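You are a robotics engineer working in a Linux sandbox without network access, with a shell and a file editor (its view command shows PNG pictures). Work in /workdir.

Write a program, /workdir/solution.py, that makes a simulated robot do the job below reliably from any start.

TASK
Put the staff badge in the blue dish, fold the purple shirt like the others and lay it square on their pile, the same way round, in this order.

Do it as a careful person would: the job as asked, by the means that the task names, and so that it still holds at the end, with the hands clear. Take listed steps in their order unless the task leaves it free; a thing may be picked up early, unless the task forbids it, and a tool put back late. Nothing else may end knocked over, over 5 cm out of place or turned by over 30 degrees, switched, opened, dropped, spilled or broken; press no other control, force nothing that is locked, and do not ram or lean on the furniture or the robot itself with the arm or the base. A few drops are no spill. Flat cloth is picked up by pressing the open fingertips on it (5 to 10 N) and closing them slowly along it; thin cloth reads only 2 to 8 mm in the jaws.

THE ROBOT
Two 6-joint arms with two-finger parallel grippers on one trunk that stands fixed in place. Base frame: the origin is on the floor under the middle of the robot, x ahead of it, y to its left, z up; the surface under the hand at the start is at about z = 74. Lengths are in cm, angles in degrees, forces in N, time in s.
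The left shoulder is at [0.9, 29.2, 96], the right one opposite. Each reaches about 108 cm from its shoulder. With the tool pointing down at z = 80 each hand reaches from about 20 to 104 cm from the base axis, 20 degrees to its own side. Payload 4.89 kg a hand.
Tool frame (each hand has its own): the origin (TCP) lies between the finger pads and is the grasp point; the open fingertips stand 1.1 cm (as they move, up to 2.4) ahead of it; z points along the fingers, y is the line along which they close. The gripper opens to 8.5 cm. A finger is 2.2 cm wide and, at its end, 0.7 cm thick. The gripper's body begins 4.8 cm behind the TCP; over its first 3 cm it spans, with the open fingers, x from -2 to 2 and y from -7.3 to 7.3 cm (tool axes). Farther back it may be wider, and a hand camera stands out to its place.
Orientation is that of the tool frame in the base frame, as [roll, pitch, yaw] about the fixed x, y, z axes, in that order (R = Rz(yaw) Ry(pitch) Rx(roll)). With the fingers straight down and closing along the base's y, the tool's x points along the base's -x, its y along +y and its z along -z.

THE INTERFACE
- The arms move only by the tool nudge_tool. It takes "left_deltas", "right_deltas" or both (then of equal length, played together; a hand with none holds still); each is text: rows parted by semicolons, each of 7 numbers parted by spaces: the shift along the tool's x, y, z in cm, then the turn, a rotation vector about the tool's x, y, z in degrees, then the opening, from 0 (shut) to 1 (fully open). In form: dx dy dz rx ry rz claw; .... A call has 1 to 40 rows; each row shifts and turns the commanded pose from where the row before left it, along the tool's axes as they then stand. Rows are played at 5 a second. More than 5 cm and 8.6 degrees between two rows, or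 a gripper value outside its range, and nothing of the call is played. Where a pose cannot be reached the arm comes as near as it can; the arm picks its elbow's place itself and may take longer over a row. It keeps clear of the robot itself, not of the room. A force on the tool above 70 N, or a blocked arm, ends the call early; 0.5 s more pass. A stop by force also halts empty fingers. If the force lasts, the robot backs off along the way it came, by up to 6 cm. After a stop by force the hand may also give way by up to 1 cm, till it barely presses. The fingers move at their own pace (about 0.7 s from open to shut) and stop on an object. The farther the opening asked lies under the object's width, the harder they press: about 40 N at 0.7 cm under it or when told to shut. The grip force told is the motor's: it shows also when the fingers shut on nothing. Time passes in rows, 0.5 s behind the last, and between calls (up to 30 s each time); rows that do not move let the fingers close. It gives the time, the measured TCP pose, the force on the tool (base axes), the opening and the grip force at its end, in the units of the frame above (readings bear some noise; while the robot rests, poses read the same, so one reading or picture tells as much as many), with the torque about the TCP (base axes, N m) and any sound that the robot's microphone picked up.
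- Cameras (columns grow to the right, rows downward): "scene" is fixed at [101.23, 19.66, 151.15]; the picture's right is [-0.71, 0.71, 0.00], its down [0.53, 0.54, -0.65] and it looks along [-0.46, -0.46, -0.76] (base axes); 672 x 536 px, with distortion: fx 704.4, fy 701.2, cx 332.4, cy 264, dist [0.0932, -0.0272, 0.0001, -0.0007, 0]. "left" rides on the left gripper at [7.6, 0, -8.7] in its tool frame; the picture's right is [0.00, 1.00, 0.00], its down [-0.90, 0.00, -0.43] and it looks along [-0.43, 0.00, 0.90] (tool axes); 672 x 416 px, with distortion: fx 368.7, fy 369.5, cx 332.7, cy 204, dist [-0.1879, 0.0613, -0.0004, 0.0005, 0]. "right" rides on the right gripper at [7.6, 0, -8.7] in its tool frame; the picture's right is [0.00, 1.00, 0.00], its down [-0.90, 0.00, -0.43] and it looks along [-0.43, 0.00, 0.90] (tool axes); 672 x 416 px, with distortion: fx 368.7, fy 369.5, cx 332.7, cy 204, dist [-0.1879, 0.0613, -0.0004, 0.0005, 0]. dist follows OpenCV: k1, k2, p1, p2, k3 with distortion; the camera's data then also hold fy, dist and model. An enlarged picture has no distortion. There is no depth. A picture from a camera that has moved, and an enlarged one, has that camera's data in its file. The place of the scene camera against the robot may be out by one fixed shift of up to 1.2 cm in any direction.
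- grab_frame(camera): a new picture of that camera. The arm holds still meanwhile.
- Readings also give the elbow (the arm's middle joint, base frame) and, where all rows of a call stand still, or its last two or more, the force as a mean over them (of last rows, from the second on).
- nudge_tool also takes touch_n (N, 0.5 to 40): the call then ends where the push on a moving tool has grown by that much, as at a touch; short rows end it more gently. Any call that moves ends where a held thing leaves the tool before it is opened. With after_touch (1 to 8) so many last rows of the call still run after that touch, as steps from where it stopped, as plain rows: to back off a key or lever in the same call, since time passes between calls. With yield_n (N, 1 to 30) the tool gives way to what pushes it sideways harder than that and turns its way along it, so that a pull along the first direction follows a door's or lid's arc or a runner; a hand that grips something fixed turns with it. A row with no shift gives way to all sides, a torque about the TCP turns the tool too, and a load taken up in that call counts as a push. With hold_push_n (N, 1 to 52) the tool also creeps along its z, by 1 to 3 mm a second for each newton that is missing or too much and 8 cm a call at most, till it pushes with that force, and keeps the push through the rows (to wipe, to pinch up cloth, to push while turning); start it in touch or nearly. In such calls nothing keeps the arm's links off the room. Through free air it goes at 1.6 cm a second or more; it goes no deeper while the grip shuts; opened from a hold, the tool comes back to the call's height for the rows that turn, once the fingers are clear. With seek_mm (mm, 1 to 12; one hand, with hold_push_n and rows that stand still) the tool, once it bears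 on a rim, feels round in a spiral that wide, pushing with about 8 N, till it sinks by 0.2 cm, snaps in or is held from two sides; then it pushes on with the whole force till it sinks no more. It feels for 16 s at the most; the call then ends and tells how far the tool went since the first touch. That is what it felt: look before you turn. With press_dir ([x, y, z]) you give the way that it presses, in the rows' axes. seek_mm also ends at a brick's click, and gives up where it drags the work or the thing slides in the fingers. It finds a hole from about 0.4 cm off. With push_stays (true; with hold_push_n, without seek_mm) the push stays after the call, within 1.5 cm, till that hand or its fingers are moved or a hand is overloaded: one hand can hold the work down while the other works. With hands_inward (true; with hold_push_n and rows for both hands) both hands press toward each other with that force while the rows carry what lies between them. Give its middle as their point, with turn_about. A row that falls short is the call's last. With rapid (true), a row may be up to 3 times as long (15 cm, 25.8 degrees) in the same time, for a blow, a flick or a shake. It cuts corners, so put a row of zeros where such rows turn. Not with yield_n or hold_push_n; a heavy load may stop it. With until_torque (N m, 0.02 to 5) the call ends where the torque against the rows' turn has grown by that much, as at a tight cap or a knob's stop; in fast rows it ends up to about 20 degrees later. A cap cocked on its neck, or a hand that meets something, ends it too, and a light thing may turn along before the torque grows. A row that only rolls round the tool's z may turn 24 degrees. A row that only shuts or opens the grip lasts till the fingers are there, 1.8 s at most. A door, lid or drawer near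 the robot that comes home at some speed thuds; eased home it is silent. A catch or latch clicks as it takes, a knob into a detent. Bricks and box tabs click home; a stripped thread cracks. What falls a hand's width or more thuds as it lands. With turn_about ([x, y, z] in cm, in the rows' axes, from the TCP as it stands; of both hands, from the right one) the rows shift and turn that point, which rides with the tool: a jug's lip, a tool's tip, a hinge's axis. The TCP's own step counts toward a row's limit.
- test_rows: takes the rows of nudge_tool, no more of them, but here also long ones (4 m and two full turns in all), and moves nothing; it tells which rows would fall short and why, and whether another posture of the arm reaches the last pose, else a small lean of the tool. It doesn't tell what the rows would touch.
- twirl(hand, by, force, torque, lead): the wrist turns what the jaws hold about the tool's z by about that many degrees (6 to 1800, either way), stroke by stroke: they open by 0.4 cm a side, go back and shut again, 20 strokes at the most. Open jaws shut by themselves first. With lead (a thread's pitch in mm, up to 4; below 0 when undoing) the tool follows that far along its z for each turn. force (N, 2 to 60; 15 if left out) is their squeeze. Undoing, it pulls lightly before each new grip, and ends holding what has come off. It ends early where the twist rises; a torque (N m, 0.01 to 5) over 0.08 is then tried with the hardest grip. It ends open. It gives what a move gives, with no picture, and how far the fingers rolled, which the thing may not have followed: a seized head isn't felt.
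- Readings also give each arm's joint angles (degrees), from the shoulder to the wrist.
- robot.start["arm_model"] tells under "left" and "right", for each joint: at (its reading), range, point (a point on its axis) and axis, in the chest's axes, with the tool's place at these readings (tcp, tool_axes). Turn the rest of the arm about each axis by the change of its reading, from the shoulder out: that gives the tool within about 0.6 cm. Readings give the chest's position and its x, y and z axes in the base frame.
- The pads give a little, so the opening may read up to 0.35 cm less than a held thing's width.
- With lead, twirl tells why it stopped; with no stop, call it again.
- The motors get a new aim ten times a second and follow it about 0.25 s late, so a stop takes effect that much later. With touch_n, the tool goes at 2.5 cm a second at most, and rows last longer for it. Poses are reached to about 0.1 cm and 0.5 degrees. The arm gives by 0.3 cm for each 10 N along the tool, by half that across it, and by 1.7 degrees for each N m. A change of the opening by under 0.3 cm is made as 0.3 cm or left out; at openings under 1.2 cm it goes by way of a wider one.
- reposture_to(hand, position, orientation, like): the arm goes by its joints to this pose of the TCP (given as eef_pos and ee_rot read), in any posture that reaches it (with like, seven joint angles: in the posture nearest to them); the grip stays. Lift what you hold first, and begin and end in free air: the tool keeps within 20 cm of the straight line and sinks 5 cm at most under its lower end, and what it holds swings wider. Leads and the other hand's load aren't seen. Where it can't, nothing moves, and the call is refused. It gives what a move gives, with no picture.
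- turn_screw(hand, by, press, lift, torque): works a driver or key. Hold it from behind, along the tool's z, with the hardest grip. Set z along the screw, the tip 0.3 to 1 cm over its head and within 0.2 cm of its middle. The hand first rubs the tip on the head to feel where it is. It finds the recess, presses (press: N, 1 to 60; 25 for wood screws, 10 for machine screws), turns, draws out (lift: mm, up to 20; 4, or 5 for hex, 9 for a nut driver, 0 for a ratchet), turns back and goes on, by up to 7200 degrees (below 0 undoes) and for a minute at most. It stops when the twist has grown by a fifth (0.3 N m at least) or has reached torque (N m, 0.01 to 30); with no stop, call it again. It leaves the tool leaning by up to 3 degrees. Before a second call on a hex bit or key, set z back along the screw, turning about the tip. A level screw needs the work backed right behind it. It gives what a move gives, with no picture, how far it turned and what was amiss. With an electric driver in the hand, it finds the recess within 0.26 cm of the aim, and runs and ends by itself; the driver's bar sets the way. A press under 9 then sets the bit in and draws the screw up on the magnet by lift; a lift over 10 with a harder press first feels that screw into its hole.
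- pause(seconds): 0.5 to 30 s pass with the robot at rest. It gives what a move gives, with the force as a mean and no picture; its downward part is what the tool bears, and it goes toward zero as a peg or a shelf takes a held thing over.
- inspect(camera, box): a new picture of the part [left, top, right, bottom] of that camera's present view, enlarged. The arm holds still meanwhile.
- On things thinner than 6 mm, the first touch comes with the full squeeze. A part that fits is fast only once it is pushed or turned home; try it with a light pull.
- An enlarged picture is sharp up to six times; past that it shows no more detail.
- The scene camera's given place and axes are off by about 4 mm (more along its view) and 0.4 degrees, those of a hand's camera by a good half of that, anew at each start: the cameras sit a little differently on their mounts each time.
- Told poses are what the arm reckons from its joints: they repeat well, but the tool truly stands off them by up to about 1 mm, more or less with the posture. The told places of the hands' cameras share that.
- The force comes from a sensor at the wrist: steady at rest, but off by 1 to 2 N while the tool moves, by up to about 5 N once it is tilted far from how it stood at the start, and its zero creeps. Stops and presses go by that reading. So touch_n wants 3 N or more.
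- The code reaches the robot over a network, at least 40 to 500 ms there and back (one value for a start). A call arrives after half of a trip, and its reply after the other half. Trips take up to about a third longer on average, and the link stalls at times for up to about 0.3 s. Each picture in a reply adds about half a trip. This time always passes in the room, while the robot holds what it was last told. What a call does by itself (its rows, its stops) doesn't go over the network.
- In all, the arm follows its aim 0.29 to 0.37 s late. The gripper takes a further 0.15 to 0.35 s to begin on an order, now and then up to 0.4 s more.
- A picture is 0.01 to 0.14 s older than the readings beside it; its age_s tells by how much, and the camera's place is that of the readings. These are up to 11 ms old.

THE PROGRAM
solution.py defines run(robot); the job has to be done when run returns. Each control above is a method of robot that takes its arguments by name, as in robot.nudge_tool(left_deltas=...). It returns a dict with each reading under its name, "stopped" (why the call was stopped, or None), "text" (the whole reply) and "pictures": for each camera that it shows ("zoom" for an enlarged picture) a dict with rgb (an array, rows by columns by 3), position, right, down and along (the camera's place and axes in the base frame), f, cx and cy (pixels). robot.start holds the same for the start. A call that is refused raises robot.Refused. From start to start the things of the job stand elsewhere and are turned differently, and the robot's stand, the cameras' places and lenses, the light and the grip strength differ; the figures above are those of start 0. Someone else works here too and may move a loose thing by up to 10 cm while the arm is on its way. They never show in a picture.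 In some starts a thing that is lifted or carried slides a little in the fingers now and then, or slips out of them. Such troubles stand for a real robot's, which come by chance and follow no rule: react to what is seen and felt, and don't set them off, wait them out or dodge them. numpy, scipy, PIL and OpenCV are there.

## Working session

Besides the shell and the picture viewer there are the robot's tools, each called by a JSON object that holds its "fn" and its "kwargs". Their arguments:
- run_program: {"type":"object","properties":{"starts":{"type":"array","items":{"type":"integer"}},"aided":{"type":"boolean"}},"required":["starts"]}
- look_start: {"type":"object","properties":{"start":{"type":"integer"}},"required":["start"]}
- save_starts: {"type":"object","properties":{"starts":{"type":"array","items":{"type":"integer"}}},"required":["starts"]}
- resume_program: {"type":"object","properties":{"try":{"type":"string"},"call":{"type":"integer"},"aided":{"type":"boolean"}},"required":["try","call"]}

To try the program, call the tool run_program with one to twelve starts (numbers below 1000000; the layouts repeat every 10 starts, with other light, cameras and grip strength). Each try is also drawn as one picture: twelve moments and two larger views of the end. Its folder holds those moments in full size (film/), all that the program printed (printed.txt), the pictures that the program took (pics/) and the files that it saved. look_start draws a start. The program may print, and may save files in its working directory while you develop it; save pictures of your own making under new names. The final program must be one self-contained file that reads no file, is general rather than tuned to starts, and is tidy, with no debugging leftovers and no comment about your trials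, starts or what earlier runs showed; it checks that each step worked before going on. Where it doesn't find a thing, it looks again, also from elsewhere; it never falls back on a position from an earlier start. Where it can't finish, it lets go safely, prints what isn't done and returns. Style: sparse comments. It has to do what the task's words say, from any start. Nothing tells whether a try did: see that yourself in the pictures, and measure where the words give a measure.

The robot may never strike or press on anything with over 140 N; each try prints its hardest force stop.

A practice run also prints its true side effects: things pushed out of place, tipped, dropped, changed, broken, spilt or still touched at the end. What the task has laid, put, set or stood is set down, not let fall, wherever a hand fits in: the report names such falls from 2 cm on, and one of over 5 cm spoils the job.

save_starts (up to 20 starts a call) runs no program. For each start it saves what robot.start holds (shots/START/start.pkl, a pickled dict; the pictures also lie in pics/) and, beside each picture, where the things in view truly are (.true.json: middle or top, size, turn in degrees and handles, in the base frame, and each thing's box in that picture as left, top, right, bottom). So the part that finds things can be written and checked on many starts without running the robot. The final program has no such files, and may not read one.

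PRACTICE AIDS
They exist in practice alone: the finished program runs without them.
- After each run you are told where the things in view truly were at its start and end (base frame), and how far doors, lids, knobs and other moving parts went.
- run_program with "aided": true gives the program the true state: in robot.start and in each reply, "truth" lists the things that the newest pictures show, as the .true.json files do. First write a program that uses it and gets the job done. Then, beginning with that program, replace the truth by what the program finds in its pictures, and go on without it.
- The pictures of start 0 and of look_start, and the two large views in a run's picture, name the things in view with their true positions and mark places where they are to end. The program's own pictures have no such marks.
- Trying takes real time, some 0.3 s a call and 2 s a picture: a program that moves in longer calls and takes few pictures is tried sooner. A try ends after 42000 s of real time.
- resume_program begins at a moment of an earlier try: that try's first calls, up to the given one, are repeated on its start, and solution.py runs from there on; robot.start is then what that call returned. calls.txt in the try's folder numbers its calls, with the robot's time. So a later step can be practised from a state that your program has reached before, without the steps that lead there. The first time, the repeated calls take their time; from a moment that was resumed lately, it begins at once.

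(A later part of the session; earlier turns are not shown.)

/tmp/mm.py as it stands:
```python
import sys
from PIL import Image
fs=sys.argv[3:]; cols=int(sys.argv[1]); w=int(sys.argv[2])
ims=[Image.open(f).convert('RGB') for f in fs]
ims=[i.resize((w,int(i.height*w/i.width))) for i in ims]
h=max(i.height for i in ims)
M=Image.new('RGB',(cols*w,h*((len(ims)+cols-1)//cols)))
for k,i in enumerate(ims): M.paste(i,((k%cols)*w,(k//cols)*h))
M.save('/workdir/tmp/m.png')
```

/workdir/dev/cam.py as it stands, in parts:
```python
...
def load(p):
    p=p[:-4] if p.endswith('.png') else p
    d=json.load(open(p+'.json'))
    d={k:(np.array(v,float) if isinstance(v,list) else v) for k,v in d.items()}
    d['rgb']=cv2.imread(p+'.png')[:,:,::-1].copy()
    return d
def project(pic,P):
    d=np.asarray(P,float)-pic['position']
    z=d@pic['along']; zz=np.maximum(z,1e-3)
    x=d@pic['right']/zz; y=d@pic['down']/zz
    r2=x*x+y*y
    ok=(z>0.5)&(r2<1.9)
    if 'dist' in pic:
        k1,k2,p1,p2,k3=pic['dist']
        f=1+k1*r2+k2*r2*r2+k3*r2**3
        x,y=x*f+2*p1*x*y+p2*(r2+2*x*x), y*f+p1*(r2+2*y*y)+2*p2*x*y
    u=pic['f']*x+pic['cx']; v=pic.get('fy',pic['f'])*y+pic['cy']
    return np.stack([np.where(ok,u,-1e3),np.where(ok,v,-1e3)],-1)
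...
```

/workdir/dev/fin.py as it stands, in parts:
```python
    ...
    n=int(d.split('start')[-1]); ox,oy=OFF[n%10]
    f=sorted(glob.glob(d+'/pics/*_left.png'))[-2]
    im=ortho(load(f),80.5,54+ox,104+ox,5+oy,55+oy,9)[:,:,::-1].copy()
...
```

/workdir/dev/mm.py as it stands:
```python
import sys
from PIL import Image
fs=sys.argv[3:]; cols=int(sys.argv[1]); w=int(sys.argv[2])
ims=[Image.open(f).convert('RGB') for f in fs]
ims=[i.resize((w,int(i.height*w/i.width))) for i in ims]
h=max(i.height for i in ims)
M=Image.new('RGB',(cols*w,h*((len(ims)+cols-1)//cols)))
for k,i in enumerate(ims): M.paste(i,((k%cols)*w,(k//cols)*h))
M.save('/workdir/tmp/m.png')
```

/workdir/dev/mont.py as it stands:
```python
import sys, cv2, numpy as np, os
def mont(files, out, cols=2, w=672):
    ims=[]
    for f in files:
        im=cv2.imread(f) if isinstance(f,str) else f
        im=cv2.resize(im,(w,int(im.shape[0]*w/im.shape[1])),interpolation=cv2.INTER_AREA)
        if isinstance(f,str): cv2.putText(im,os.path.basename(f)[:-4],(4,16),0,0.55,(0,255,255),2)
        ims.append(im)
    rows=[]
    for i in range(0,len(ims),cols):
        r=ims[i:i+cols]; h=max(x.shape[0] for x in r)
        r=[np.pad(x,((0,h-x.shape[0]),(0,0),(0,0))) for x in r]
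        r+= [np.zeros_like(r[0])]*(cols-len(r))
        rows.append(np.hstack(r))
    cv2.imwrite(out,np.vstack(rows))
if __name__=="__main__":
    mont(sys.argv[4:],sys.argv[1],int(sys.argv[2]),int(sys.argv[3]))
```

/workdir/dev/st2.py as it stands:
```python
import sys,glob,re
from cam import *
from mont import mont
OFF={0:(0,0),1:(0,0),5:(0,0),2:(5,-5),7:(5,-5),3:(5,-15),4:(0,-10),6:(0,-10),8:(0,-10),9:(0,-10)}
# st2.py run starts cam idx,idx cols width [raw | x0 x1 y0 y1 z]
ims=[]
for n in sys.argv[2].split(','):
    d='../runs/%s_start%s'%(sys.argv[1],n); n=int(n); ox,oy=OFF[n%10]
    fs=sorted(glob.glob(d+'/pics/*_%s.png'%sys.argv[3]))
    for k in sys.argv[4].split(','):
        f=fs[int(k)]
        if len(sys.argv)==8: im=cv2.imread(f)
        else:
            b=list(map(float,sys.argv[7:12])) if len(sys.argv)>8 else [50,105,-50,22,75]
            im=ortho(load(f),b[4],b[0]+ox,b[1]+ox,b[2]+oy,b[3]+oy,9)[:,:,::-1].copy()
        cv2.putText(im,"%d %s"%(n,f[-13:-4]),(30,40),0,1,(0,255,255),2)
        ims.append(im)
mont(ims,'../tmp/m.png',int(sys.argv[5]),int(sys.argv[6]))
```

View /workdir/tmp/m1.png

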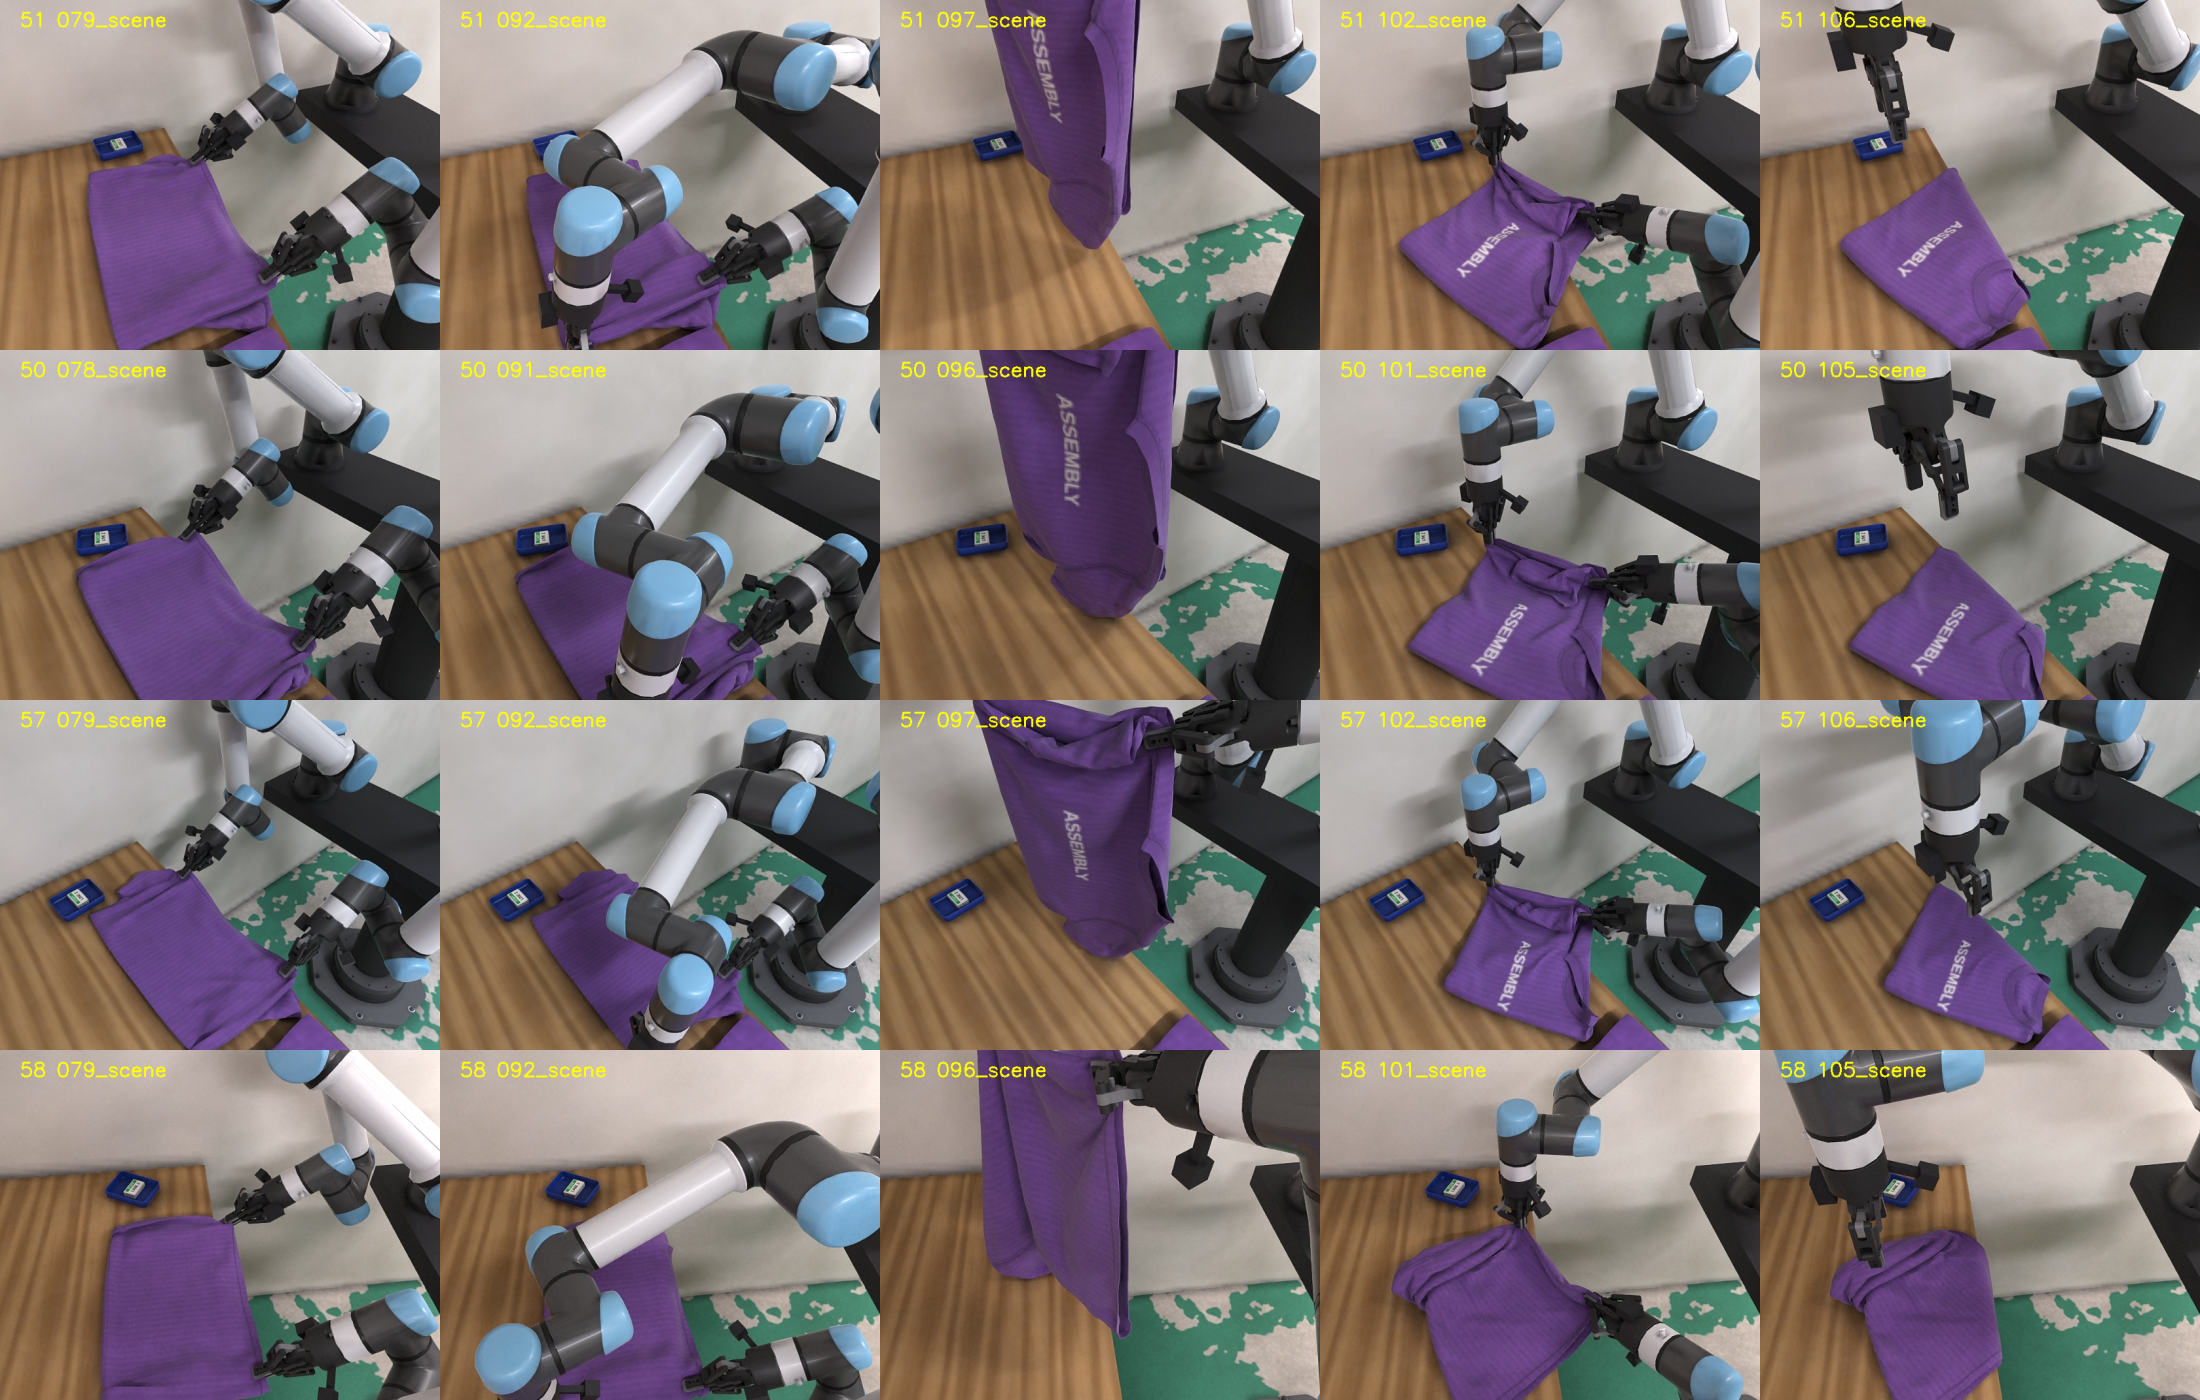

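View /workdir/tmp/m.png

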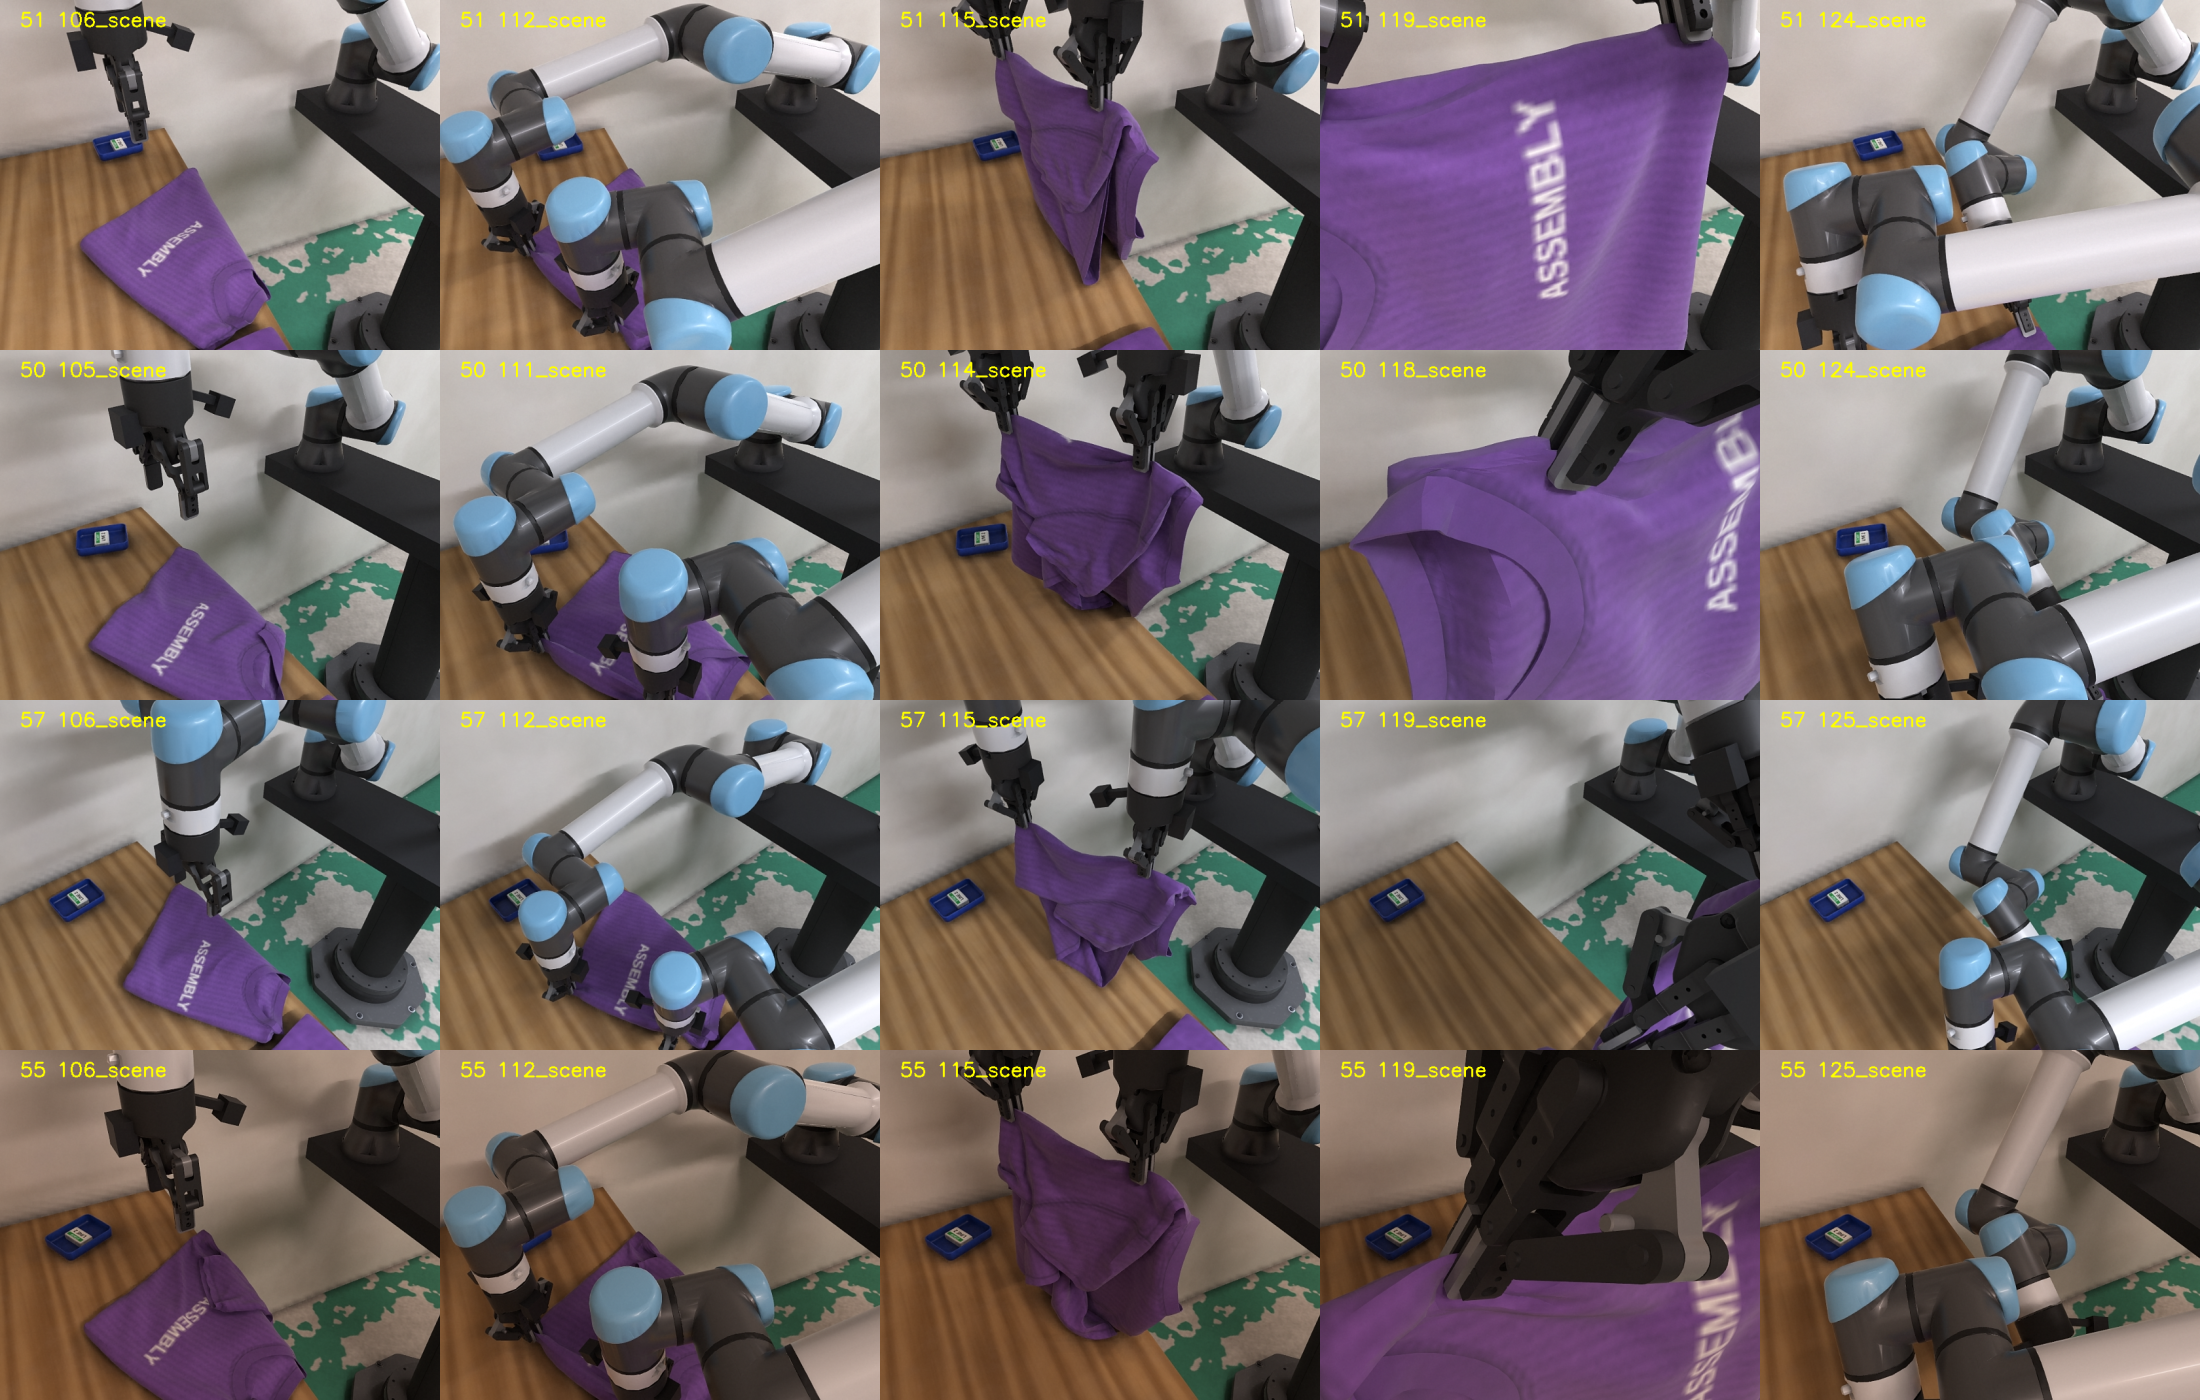

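```bash
cd /workdir/dev; python3 st2.py 021 50,51,52,53,54,55,56,57,59 left -3 3 660 raw; cp ../tmp/m.png ../tmp/m1.png; python3 st2.py 021 51,52,54,59 left -1 2 672 raw; cp ../tmp/m.png ../tmp/m2.png; python3 st2.py 021 51,52,54,59 right -1 2 672 raw; python3 mm.py 2 1000 ../tmp/m2.png ../tmp/m.png; cp ../tmp/m.png ../tmp/m2.png; ls ../runs/021_start58/pics | grep png | tail -12; grep -hE "overhangs|rim |lane|hem laid|hem \{" ../runs/021_start5*/printed.txt | cut -c1-130
```

```text
069_right.png
074_scene.png
079_scene.png
082_left.png
086_right.png
092_scene.png
096_scene.png
101_scene.png
104_right.png
105_scene.png
111_scene.png
112_scene.png
lane -14.645641388234761
#52 t95 r2338 hem {left:(5.6 4.1), right:(-34.1 3.6)} || l (43.9 0.9 91.6) w8.52 F(-0.6 -0.8 -1.4) | r (43.9 -30.5 91.5) w8.32 F(-
#60 t117 r3263 hem laid || l (59.7 5.4 75.8) w0.36 F(-0.9 -1.4 -1.1) | r (59.5 -34.6 75.9) w0.36 F(-1.3 -0.9 -0.2)
#64 t121 r3403 overhangs (10.3 10.3 9.3 8.1 6.6 4.8 2.6 1.6 -1.5) (4.4 3.3) || l (43.9 1.1 91.5) w8.52 F(-0.7 -1.2 -1.3) | r (53.0
#67 t128 r3418 rim 23.5 26.5 || l (43.9 17.1 91.5) w8.52 F(-0.7 -1.0 -1.3) | r (65.6 -4.7 106.0) w8.52 F(-0.7 0.1 0.1)
lane -14.586886398370556
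#53 t96 r2411 hem {left:(4.9 3.3), right:(-35.1 4.1)} || l (43.8 1.0 91.5) w8.29 F(-0.3 1.0 -0.2) | r (43.9 -30.4 91.5) w8.29 F(0.
#61 t120 r3381 hem laid || l (59.2 5.4 75.7) w0.32 F(-0.1 1.0 -0.3) | r (59.1 -34.5 75.9) w0.32 F(0.3 0.7 0.0)
#65 t125 r3485 overhangs (10.6 10.3 10.3 9.3 8.1 6.3 4.1 1.6 0.8) (4.9 4.6) || l (43.8 1.1 91.5) w8.51 F(0.1 1.1 -0.8) | r (52.6 -
#68 t130 r3497 rim 23.8 26.3 || l (43.8 17.1 91.5) w8.51 F(-0.1 0.9 -0.3) | r (65.2 -4.6 106.2) w8.51 F(-0.8 0.1 0.0)
lane -16.84438408814965
#58 t103 r2788 hem {left:(1.9 2.6), right:(-38.3 2.6)} || l (48.9 -1.3 91.4) w8.53 F(-0.5 0.1 1.2) | r (48.8 -32.5 91.7) w8.53 F(-
#65 t126 r3653 hem laid || l (63.5 3.4 75.8) w0.28 F(-0.3 -0.3 1.1) | r (63.3 -36.7 76.0) w0.32 F(-1.0 -1.3 -0.4)
#69 t129 r3774 overhangs (10.1 9.8 9.8 8.8 8.1 6.8 4.6 3.1 2.0) (3.7 4.3) || l (48.8 -1.2 91.5) w8.53 F(-0.3 0.2 0.8) | r (56.7 -3
#72 t134 r3786 rim 24.0 26.3 || l (48.8 14.8 91.5) w8.53 F(-0.3 0.3 0.9) | r (70.5 -6.7 106.0) w8.53 F(-0.3 -0.1 -0.9)
lane -26.78257940770513
#53 t114 r3025 hem {left:(-6.8 2.3), right:(-45.3 1.6)} || l (48.8 -11.2 91.6) w8.49 F(-0.9 0.1 -1.4) | r (48.8 -42.5 91.4) w8.53 
#62 t133 r3488 hem {left:(-5.5 4.3), right:(-45.8 4.1)} || l (48.8 -11.2 91.5) w8.49 F(-0.9 0.3 -1.4) | r (48.8 -42.5 91.5) w8.53 
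#70 t160 r4663 hem laid || l (63.8 -6.6 75.9) w0.28 F(-0.8 -0.2 -1.9) | r (63.7 -46.9 75.9) w0.31 F(0.6 -1.6 0.9)
#74 t165 r4877 overhangs (7.8 7.6 7.3 6.6 5.1 5.3 4.1 2.1 -4.2) (-5.8 3.8) || l (49.0 -11.1 91.5) w8.49 F(-0.9 0.0 -0.8) | r (57.2
#77 t172 r4894 rim 24.0 26.0 || l (48.9 4.9 91.4) w8.49 F(-0.5 0.2 -0.8) | r (69.8 -16.8 106.0) w8.53 F(0.0 -0.4 0.2)
lane -23.643775434267596
#52 t99 r2583 hem {left:(-3.9 4.3), right:(-43.6 2.6)} || l (43.9 -7.8 91.6) w8.52 F(-2.3 0.0 0.5) | r (45.1 -39.4 91.8) w8.52 F(1
#60 t121 r3455 hem laid || l (60.0 -3.7 75.9) w0.28 F(-2.3 0.5 0.3) | r (59.9 -43.3 75.9) w0.28 F(1.4 -1.5 -1.0)
#64 t125 r3573 overhangs (11.3 11.6 11.3 9.3 7.8 6.3 3.8 1.1 -0.8) (-4.1 4.3) || l (44.0 -7.9 91.6) w8.48 F(-1.6 0.2 -0.3) | r (53
#67 t131 r3587 rim 23.0 26.5 || l (44.1 8.0 91.6) w8.48 F(-1.6 0.5 0.7) | r (65.6 -13.6 106.2) w8.52 F(-0.1 0.5 0.0)
lane -13.5715801695026
#53 t100 r2424 hem {left:(4.7 5.1), right:(-34.8 4.3)} || l (44.0 2.1 91.5) w8.30 F(0.5 -2.2 -1.5) | r (43.9 -29.4 91.5) w8.53 F(0
#61 t122 r3394 hem laid || l (60.8 6.3 75.9) w0.27 F(0.3 -3.5 -1.8) | r (60.6 -33.5 76.0) w0.31 F(0.5 0.6 -0.2)
#65 t126 r3516 overhangs (9.1 9.1 9.3 8.3 6.3 4.1 3.6 2.0 -9.8) (6.9 3.6) || l (43.9 2.1 91.6) w8.47 F(0.7 -2.4 -1.8) | r (54.1 -3
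#68 t132 r3530 rim 24.5 26.8 || l (43.9 18.1 91.6) w8.47 F(0.7 -2.3 -1.5) | r (65.4 -3.5 106.1) w8.53 F(-0.1 0.5 0.0)
lane -24.44160445979118
#52 t96 r2363 hem {left:(-4.2 5.1), right:(-43.2 4.6)} || l (43.9 -8.7 91.5) w8.53 F(2.5 0.9 -0.1) | r (45.4 -40.1 91.8) w8.32 F(-
#60 t119 r3254 hem laid || l (60.4 -5.0 75.9) w0.39 F(3.4 1.1 1.5) | r (60.3 -43.8 76.1) w0.31 F(-1.0 0.4 1.0)
#64 t122 r3432 overhangs (10.1 10.1 10.1 8.1 7.1 5.3 5.3 2.0 -4.0) (-3.4 5.3) || l (43.9 -8.8 91.5) w8.53 F(1.8 1.1 0.0) | r (53.7
#67 t128 r3447 rim 22.5 26.1 || l (43.8 7.2 91.5) w8.53 F(2.5 0.8 0.7) | r (65.3 -14.5 106.2) w8.48 F(-0.5 -0.2 -0.3)
lane -19.553556366911057
#53 t94 r2257 hem {left:(0.7 4.1), right:(-39.1 4.1)} || l (48.7 -3.8 91.6) w8.51 F(0.0 0.0 -0.2) | r (48.9 -35.4 91.4) w8.51 F(-2
#61 t119 r3311 hem laid || l (64.5 0.4 75.8) w0.29 F(0.8 0.5 -0.9) | r (64.7 -39.4 75.9) w0.32 F(-3.2 0.1 -0.6)
#65 t123 r3432 overhangs (11.1 10.8 10.6 9.1 8.1 6.3 3.6 2.8 0.5) (-0.1 4.1) || l (48.8 -4.0 91.5) w8.51 F(0.0 0.0 -0.6) | r (58.1
#68 t128 r3444 rim 23.5 26.8 || l (48.8 12.0 91.5) w8.51 F(0.8 -0.5 -0.1) | r (70.4 -9.7 106.2) w8.48 F(-0.5 -0.1 0.2)
lane -24.23871233879922
#52 t113 r3006 hem {left:(-4.2 1.8), right:(-43.0 2.8)} || l (43.9 -8.5 91.4) w8.51 F(1.2 -0.6 2.1) | r (45.6 -40.1 91.8) w8.51 F(
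#59 t137 r3896 hem laid || l (57.2 -4.8 75.9) w0.26 F(1.8 -1.5 2.7) | r (57.2 -43.6 75.9) w0.26 F(0.8 3.3 0.8)
#63 t142 r4092 overhangs (10.6 10.8 10.8 8.8 7.3 5.3 5.1 3.6 -12.0) (-3.2 4.6) || l (44.0 -8.6 91.3) w8.51 F(1.4 -0.7 1.6) | r (54
#66 t148 r4109 rim 24.0 25.8 || l (43.9 7.3 91.3) w8.51 F(1.3 -1.8 1.5) | r (65.1 -14.3 106.1) w8.51 F(-0.4 -0.2 0.0)
lane -23.27361402180739
#53 t96 r2395 hem {left:(-3.5 5.8), right:(-43.3 3.3)} || l (43.9 -7.6 91.4) w8.27 F(-2.1 0.7 1.5) | r (45.0 -39.2 91.8) w8.51 F(0
#61 t118 r3345 hem laid || l (60.0 -3.3 75.9) w0.40 F(-1.4 -0.6 1.7) | r (59.9 -43.0 76.0) w0.29 F(0.4 -0.8 -1.5)
#65 t122 r3504 overhangs (10.6 10.3 10.3 8.8 8.3 6.1 6.6 2.0 -8.2) (-1.3 4.6) || l (43.9 -7.6 91.5) w8.51 F(-2.3 1.2 1.2) | r (53.
#68 t127 r3517 rim 23.5 26.0 || l (43.9 8.3 91.5) w8.51 F(-2.5 1.0 1.8) | r (65.1 -13.2 105.9) w8.51 F(-0.5 0.1 0.2)
```

View /workdir/tmp/m1.png

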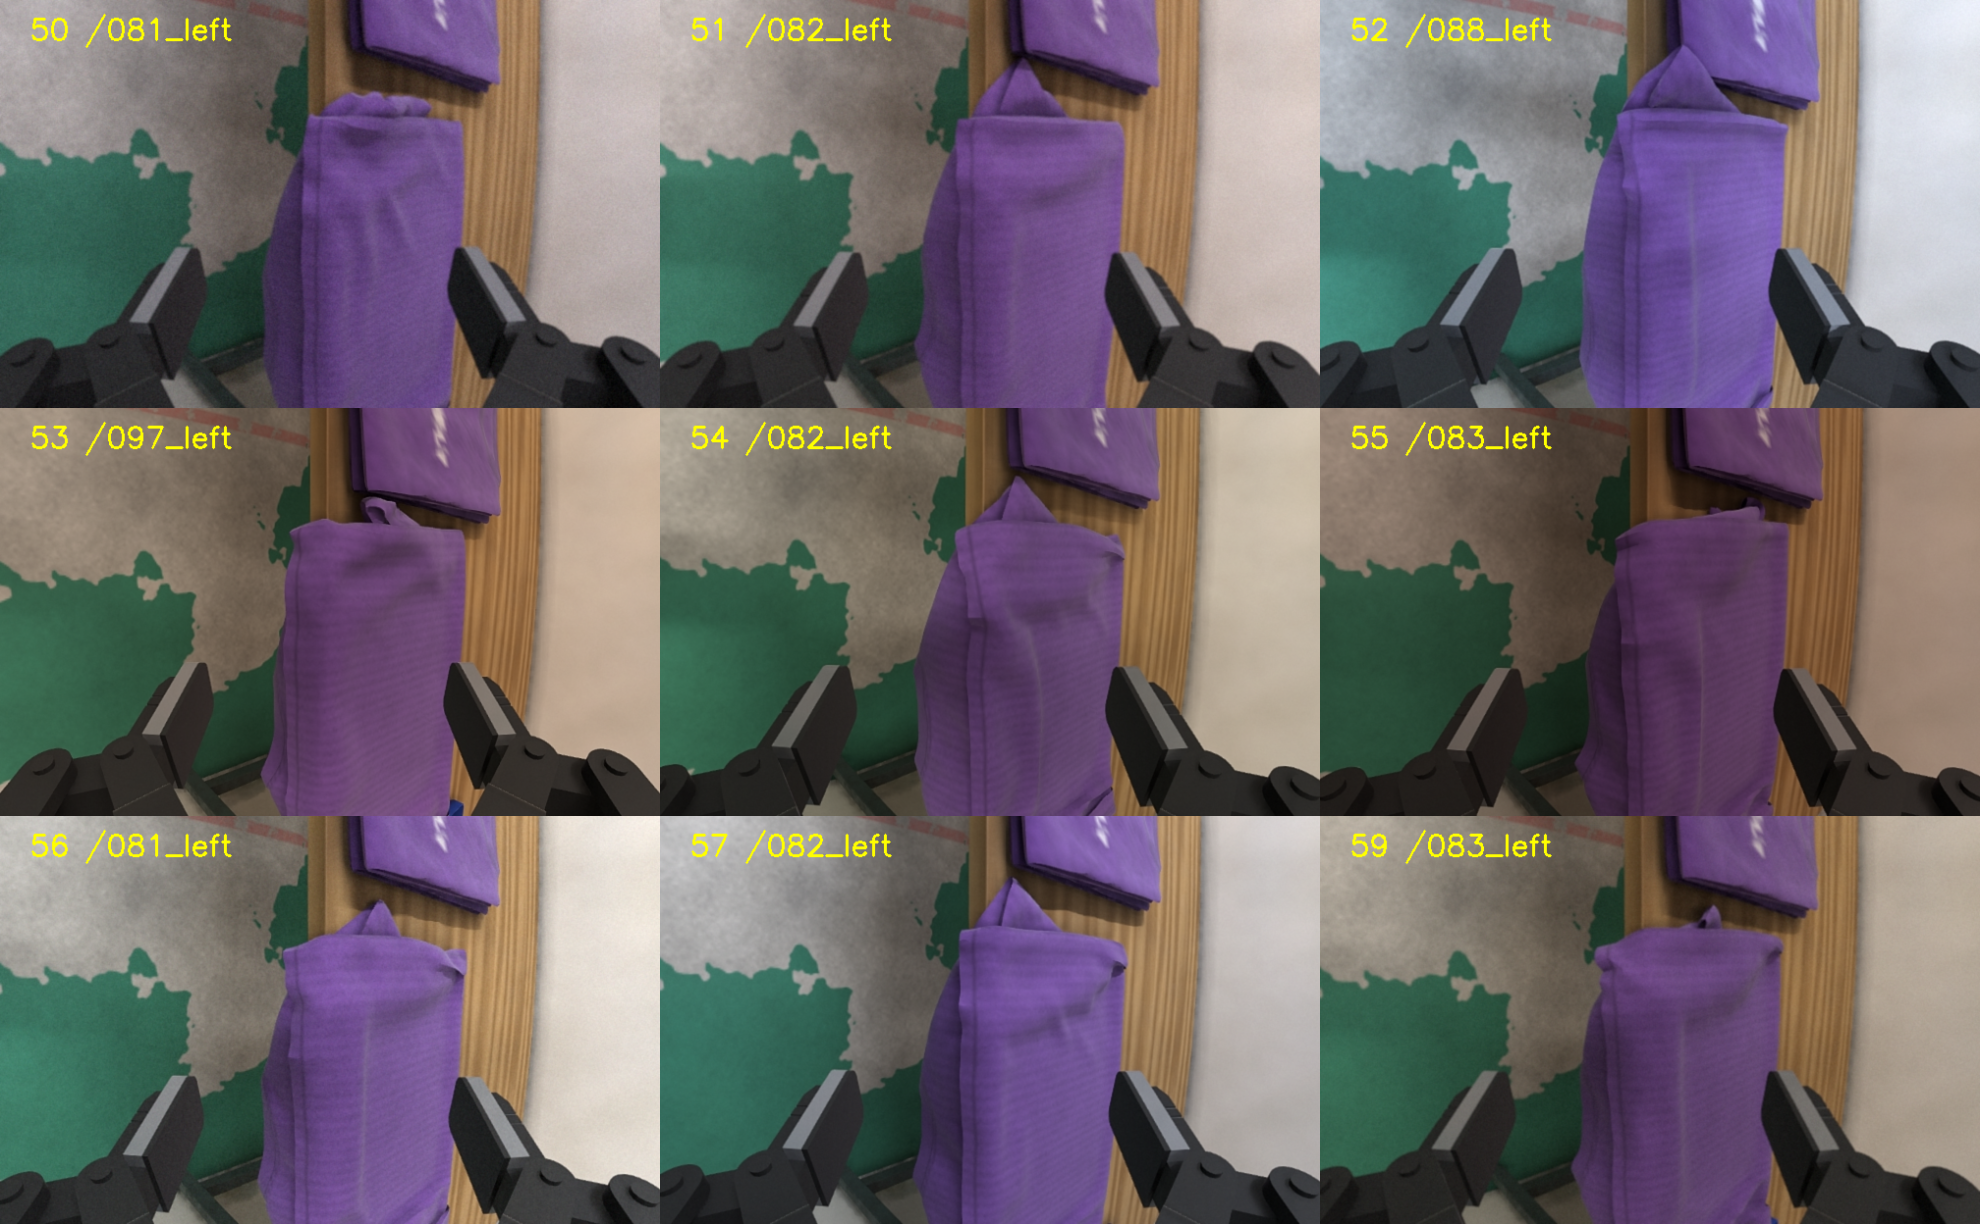

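View /workdir/tmp/m2.png

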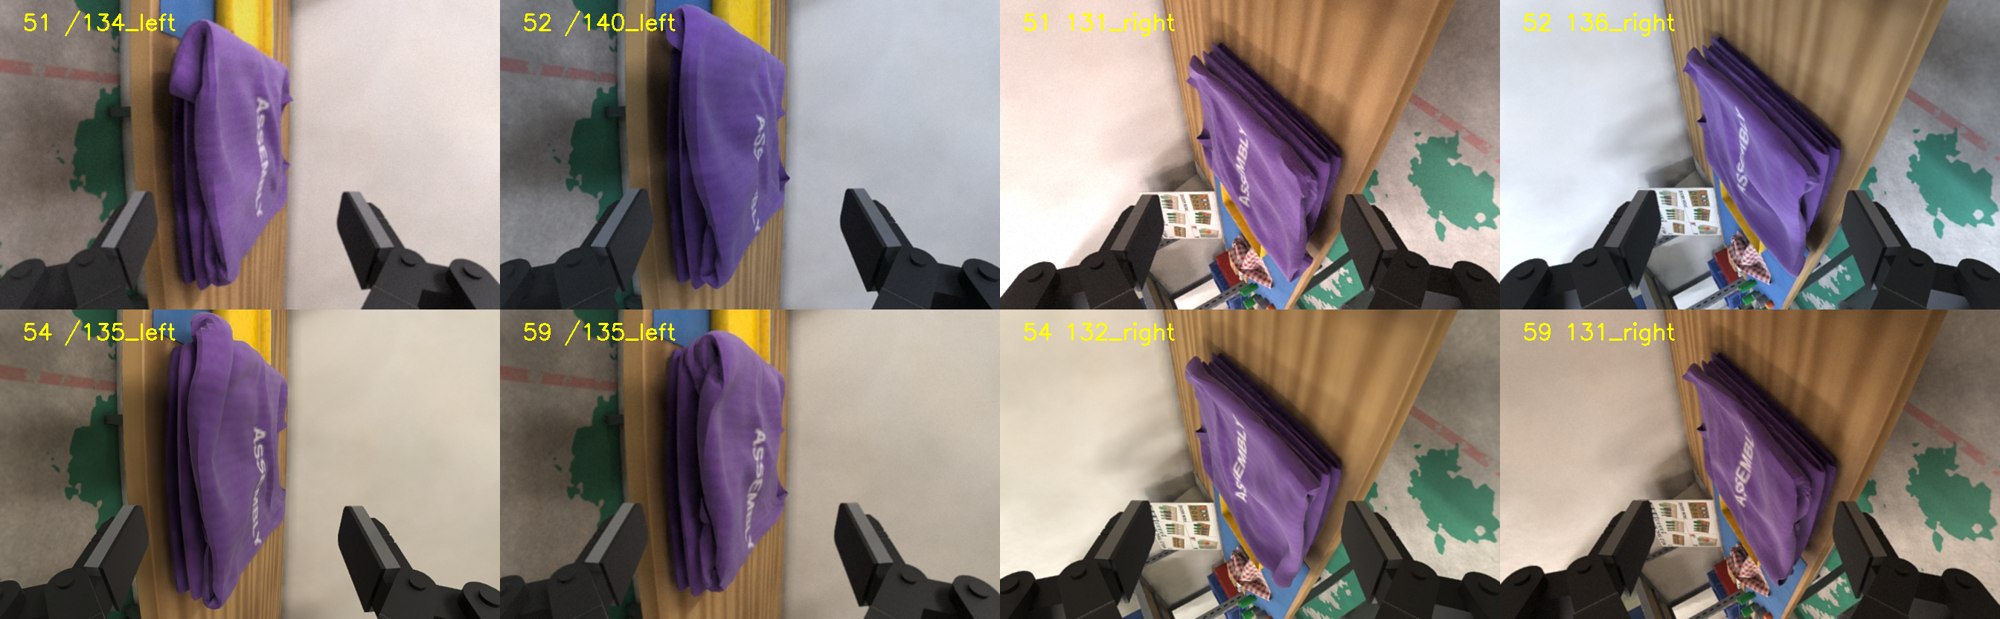

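```bash
cd /workdir/dev; cat > sv.py <<'E'
import sys,glob,json,re
import numpy as np, cv2
from cam import *
from mont import mont
# sv.py run starts idx : front picture laid on the upright plane at the edge
ims=[]
for n in sys.argv[2].split(','):
    d='../runs/%s_start%s'%(sys.argv[1],n)
    txt=open(d+'/printed.txt').read()
    lane=float(re.findall(r'lane (-?[\d.]+)',txt)[-1]); edge=float(re.findall(r'survey [\d.]+ ([\d.]+)',txt)[0])
    fs=sorted(glob.glob(d+'/pics/*_left.png'))
    f=[f for f in fs if abs(load(f)['position'][2]-100)<1.5 and load(f)['position'][0]<45][-1]
    pic=load(f)
    S=14
    u,z=np.meshgrid(np.arange(30,-14,-1/S),np.arange(82,58,-1/S))
    P=np.dstack([np.full_like(u,edge-1.5),lane+u,z])
    uv=project(pic,P.reshape(-1,3)).reshape(*u.shape,2).astype(np.float32)
    im=cv2.remap(np.asarray(pic['rgb']),uv[...,0],uv[...,1],cv2.INTER_CUBIC)[:,:,::-1].copy()
    im=np.clip(im*1.4,0,255).astype(np.uint8)
    for k in range(-10,31,10): cv2.line(im,(int((30-k)*S),0),(int((30-k)*S),12),(0,255,255),1)
    cv2.line(im,(0,8*S),(20,8*S),(0,255,255),1)
    neck=re.findall(r'corner \|\|.*\n.*neck \(([-\d.]+) ([-\d.]+) ([-\d.]+)',txt)
    if neck:
        x,y,zz=map(float,neck[0]); cv2.circle(im,(int((30-(y-lane))*S),int((82-zz)*S)),4,(0,0,255),-1)
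    cv2.putText(im,n,(30,40),0,1,(0,255,255),2)
    ims.append(im)
mont(ims,'../tmp/m.png',3,616)
E
python3 sv.py 021 50,51,52,53,54,55,56,57,58,59; cp ../tmp/m.png ../tmp/m1.png; python3 mm.py 2 800 ../runs/021_start58/pics/{079_scene,082_left,086_right,092_scene}.png
```

```text
(no output)
```

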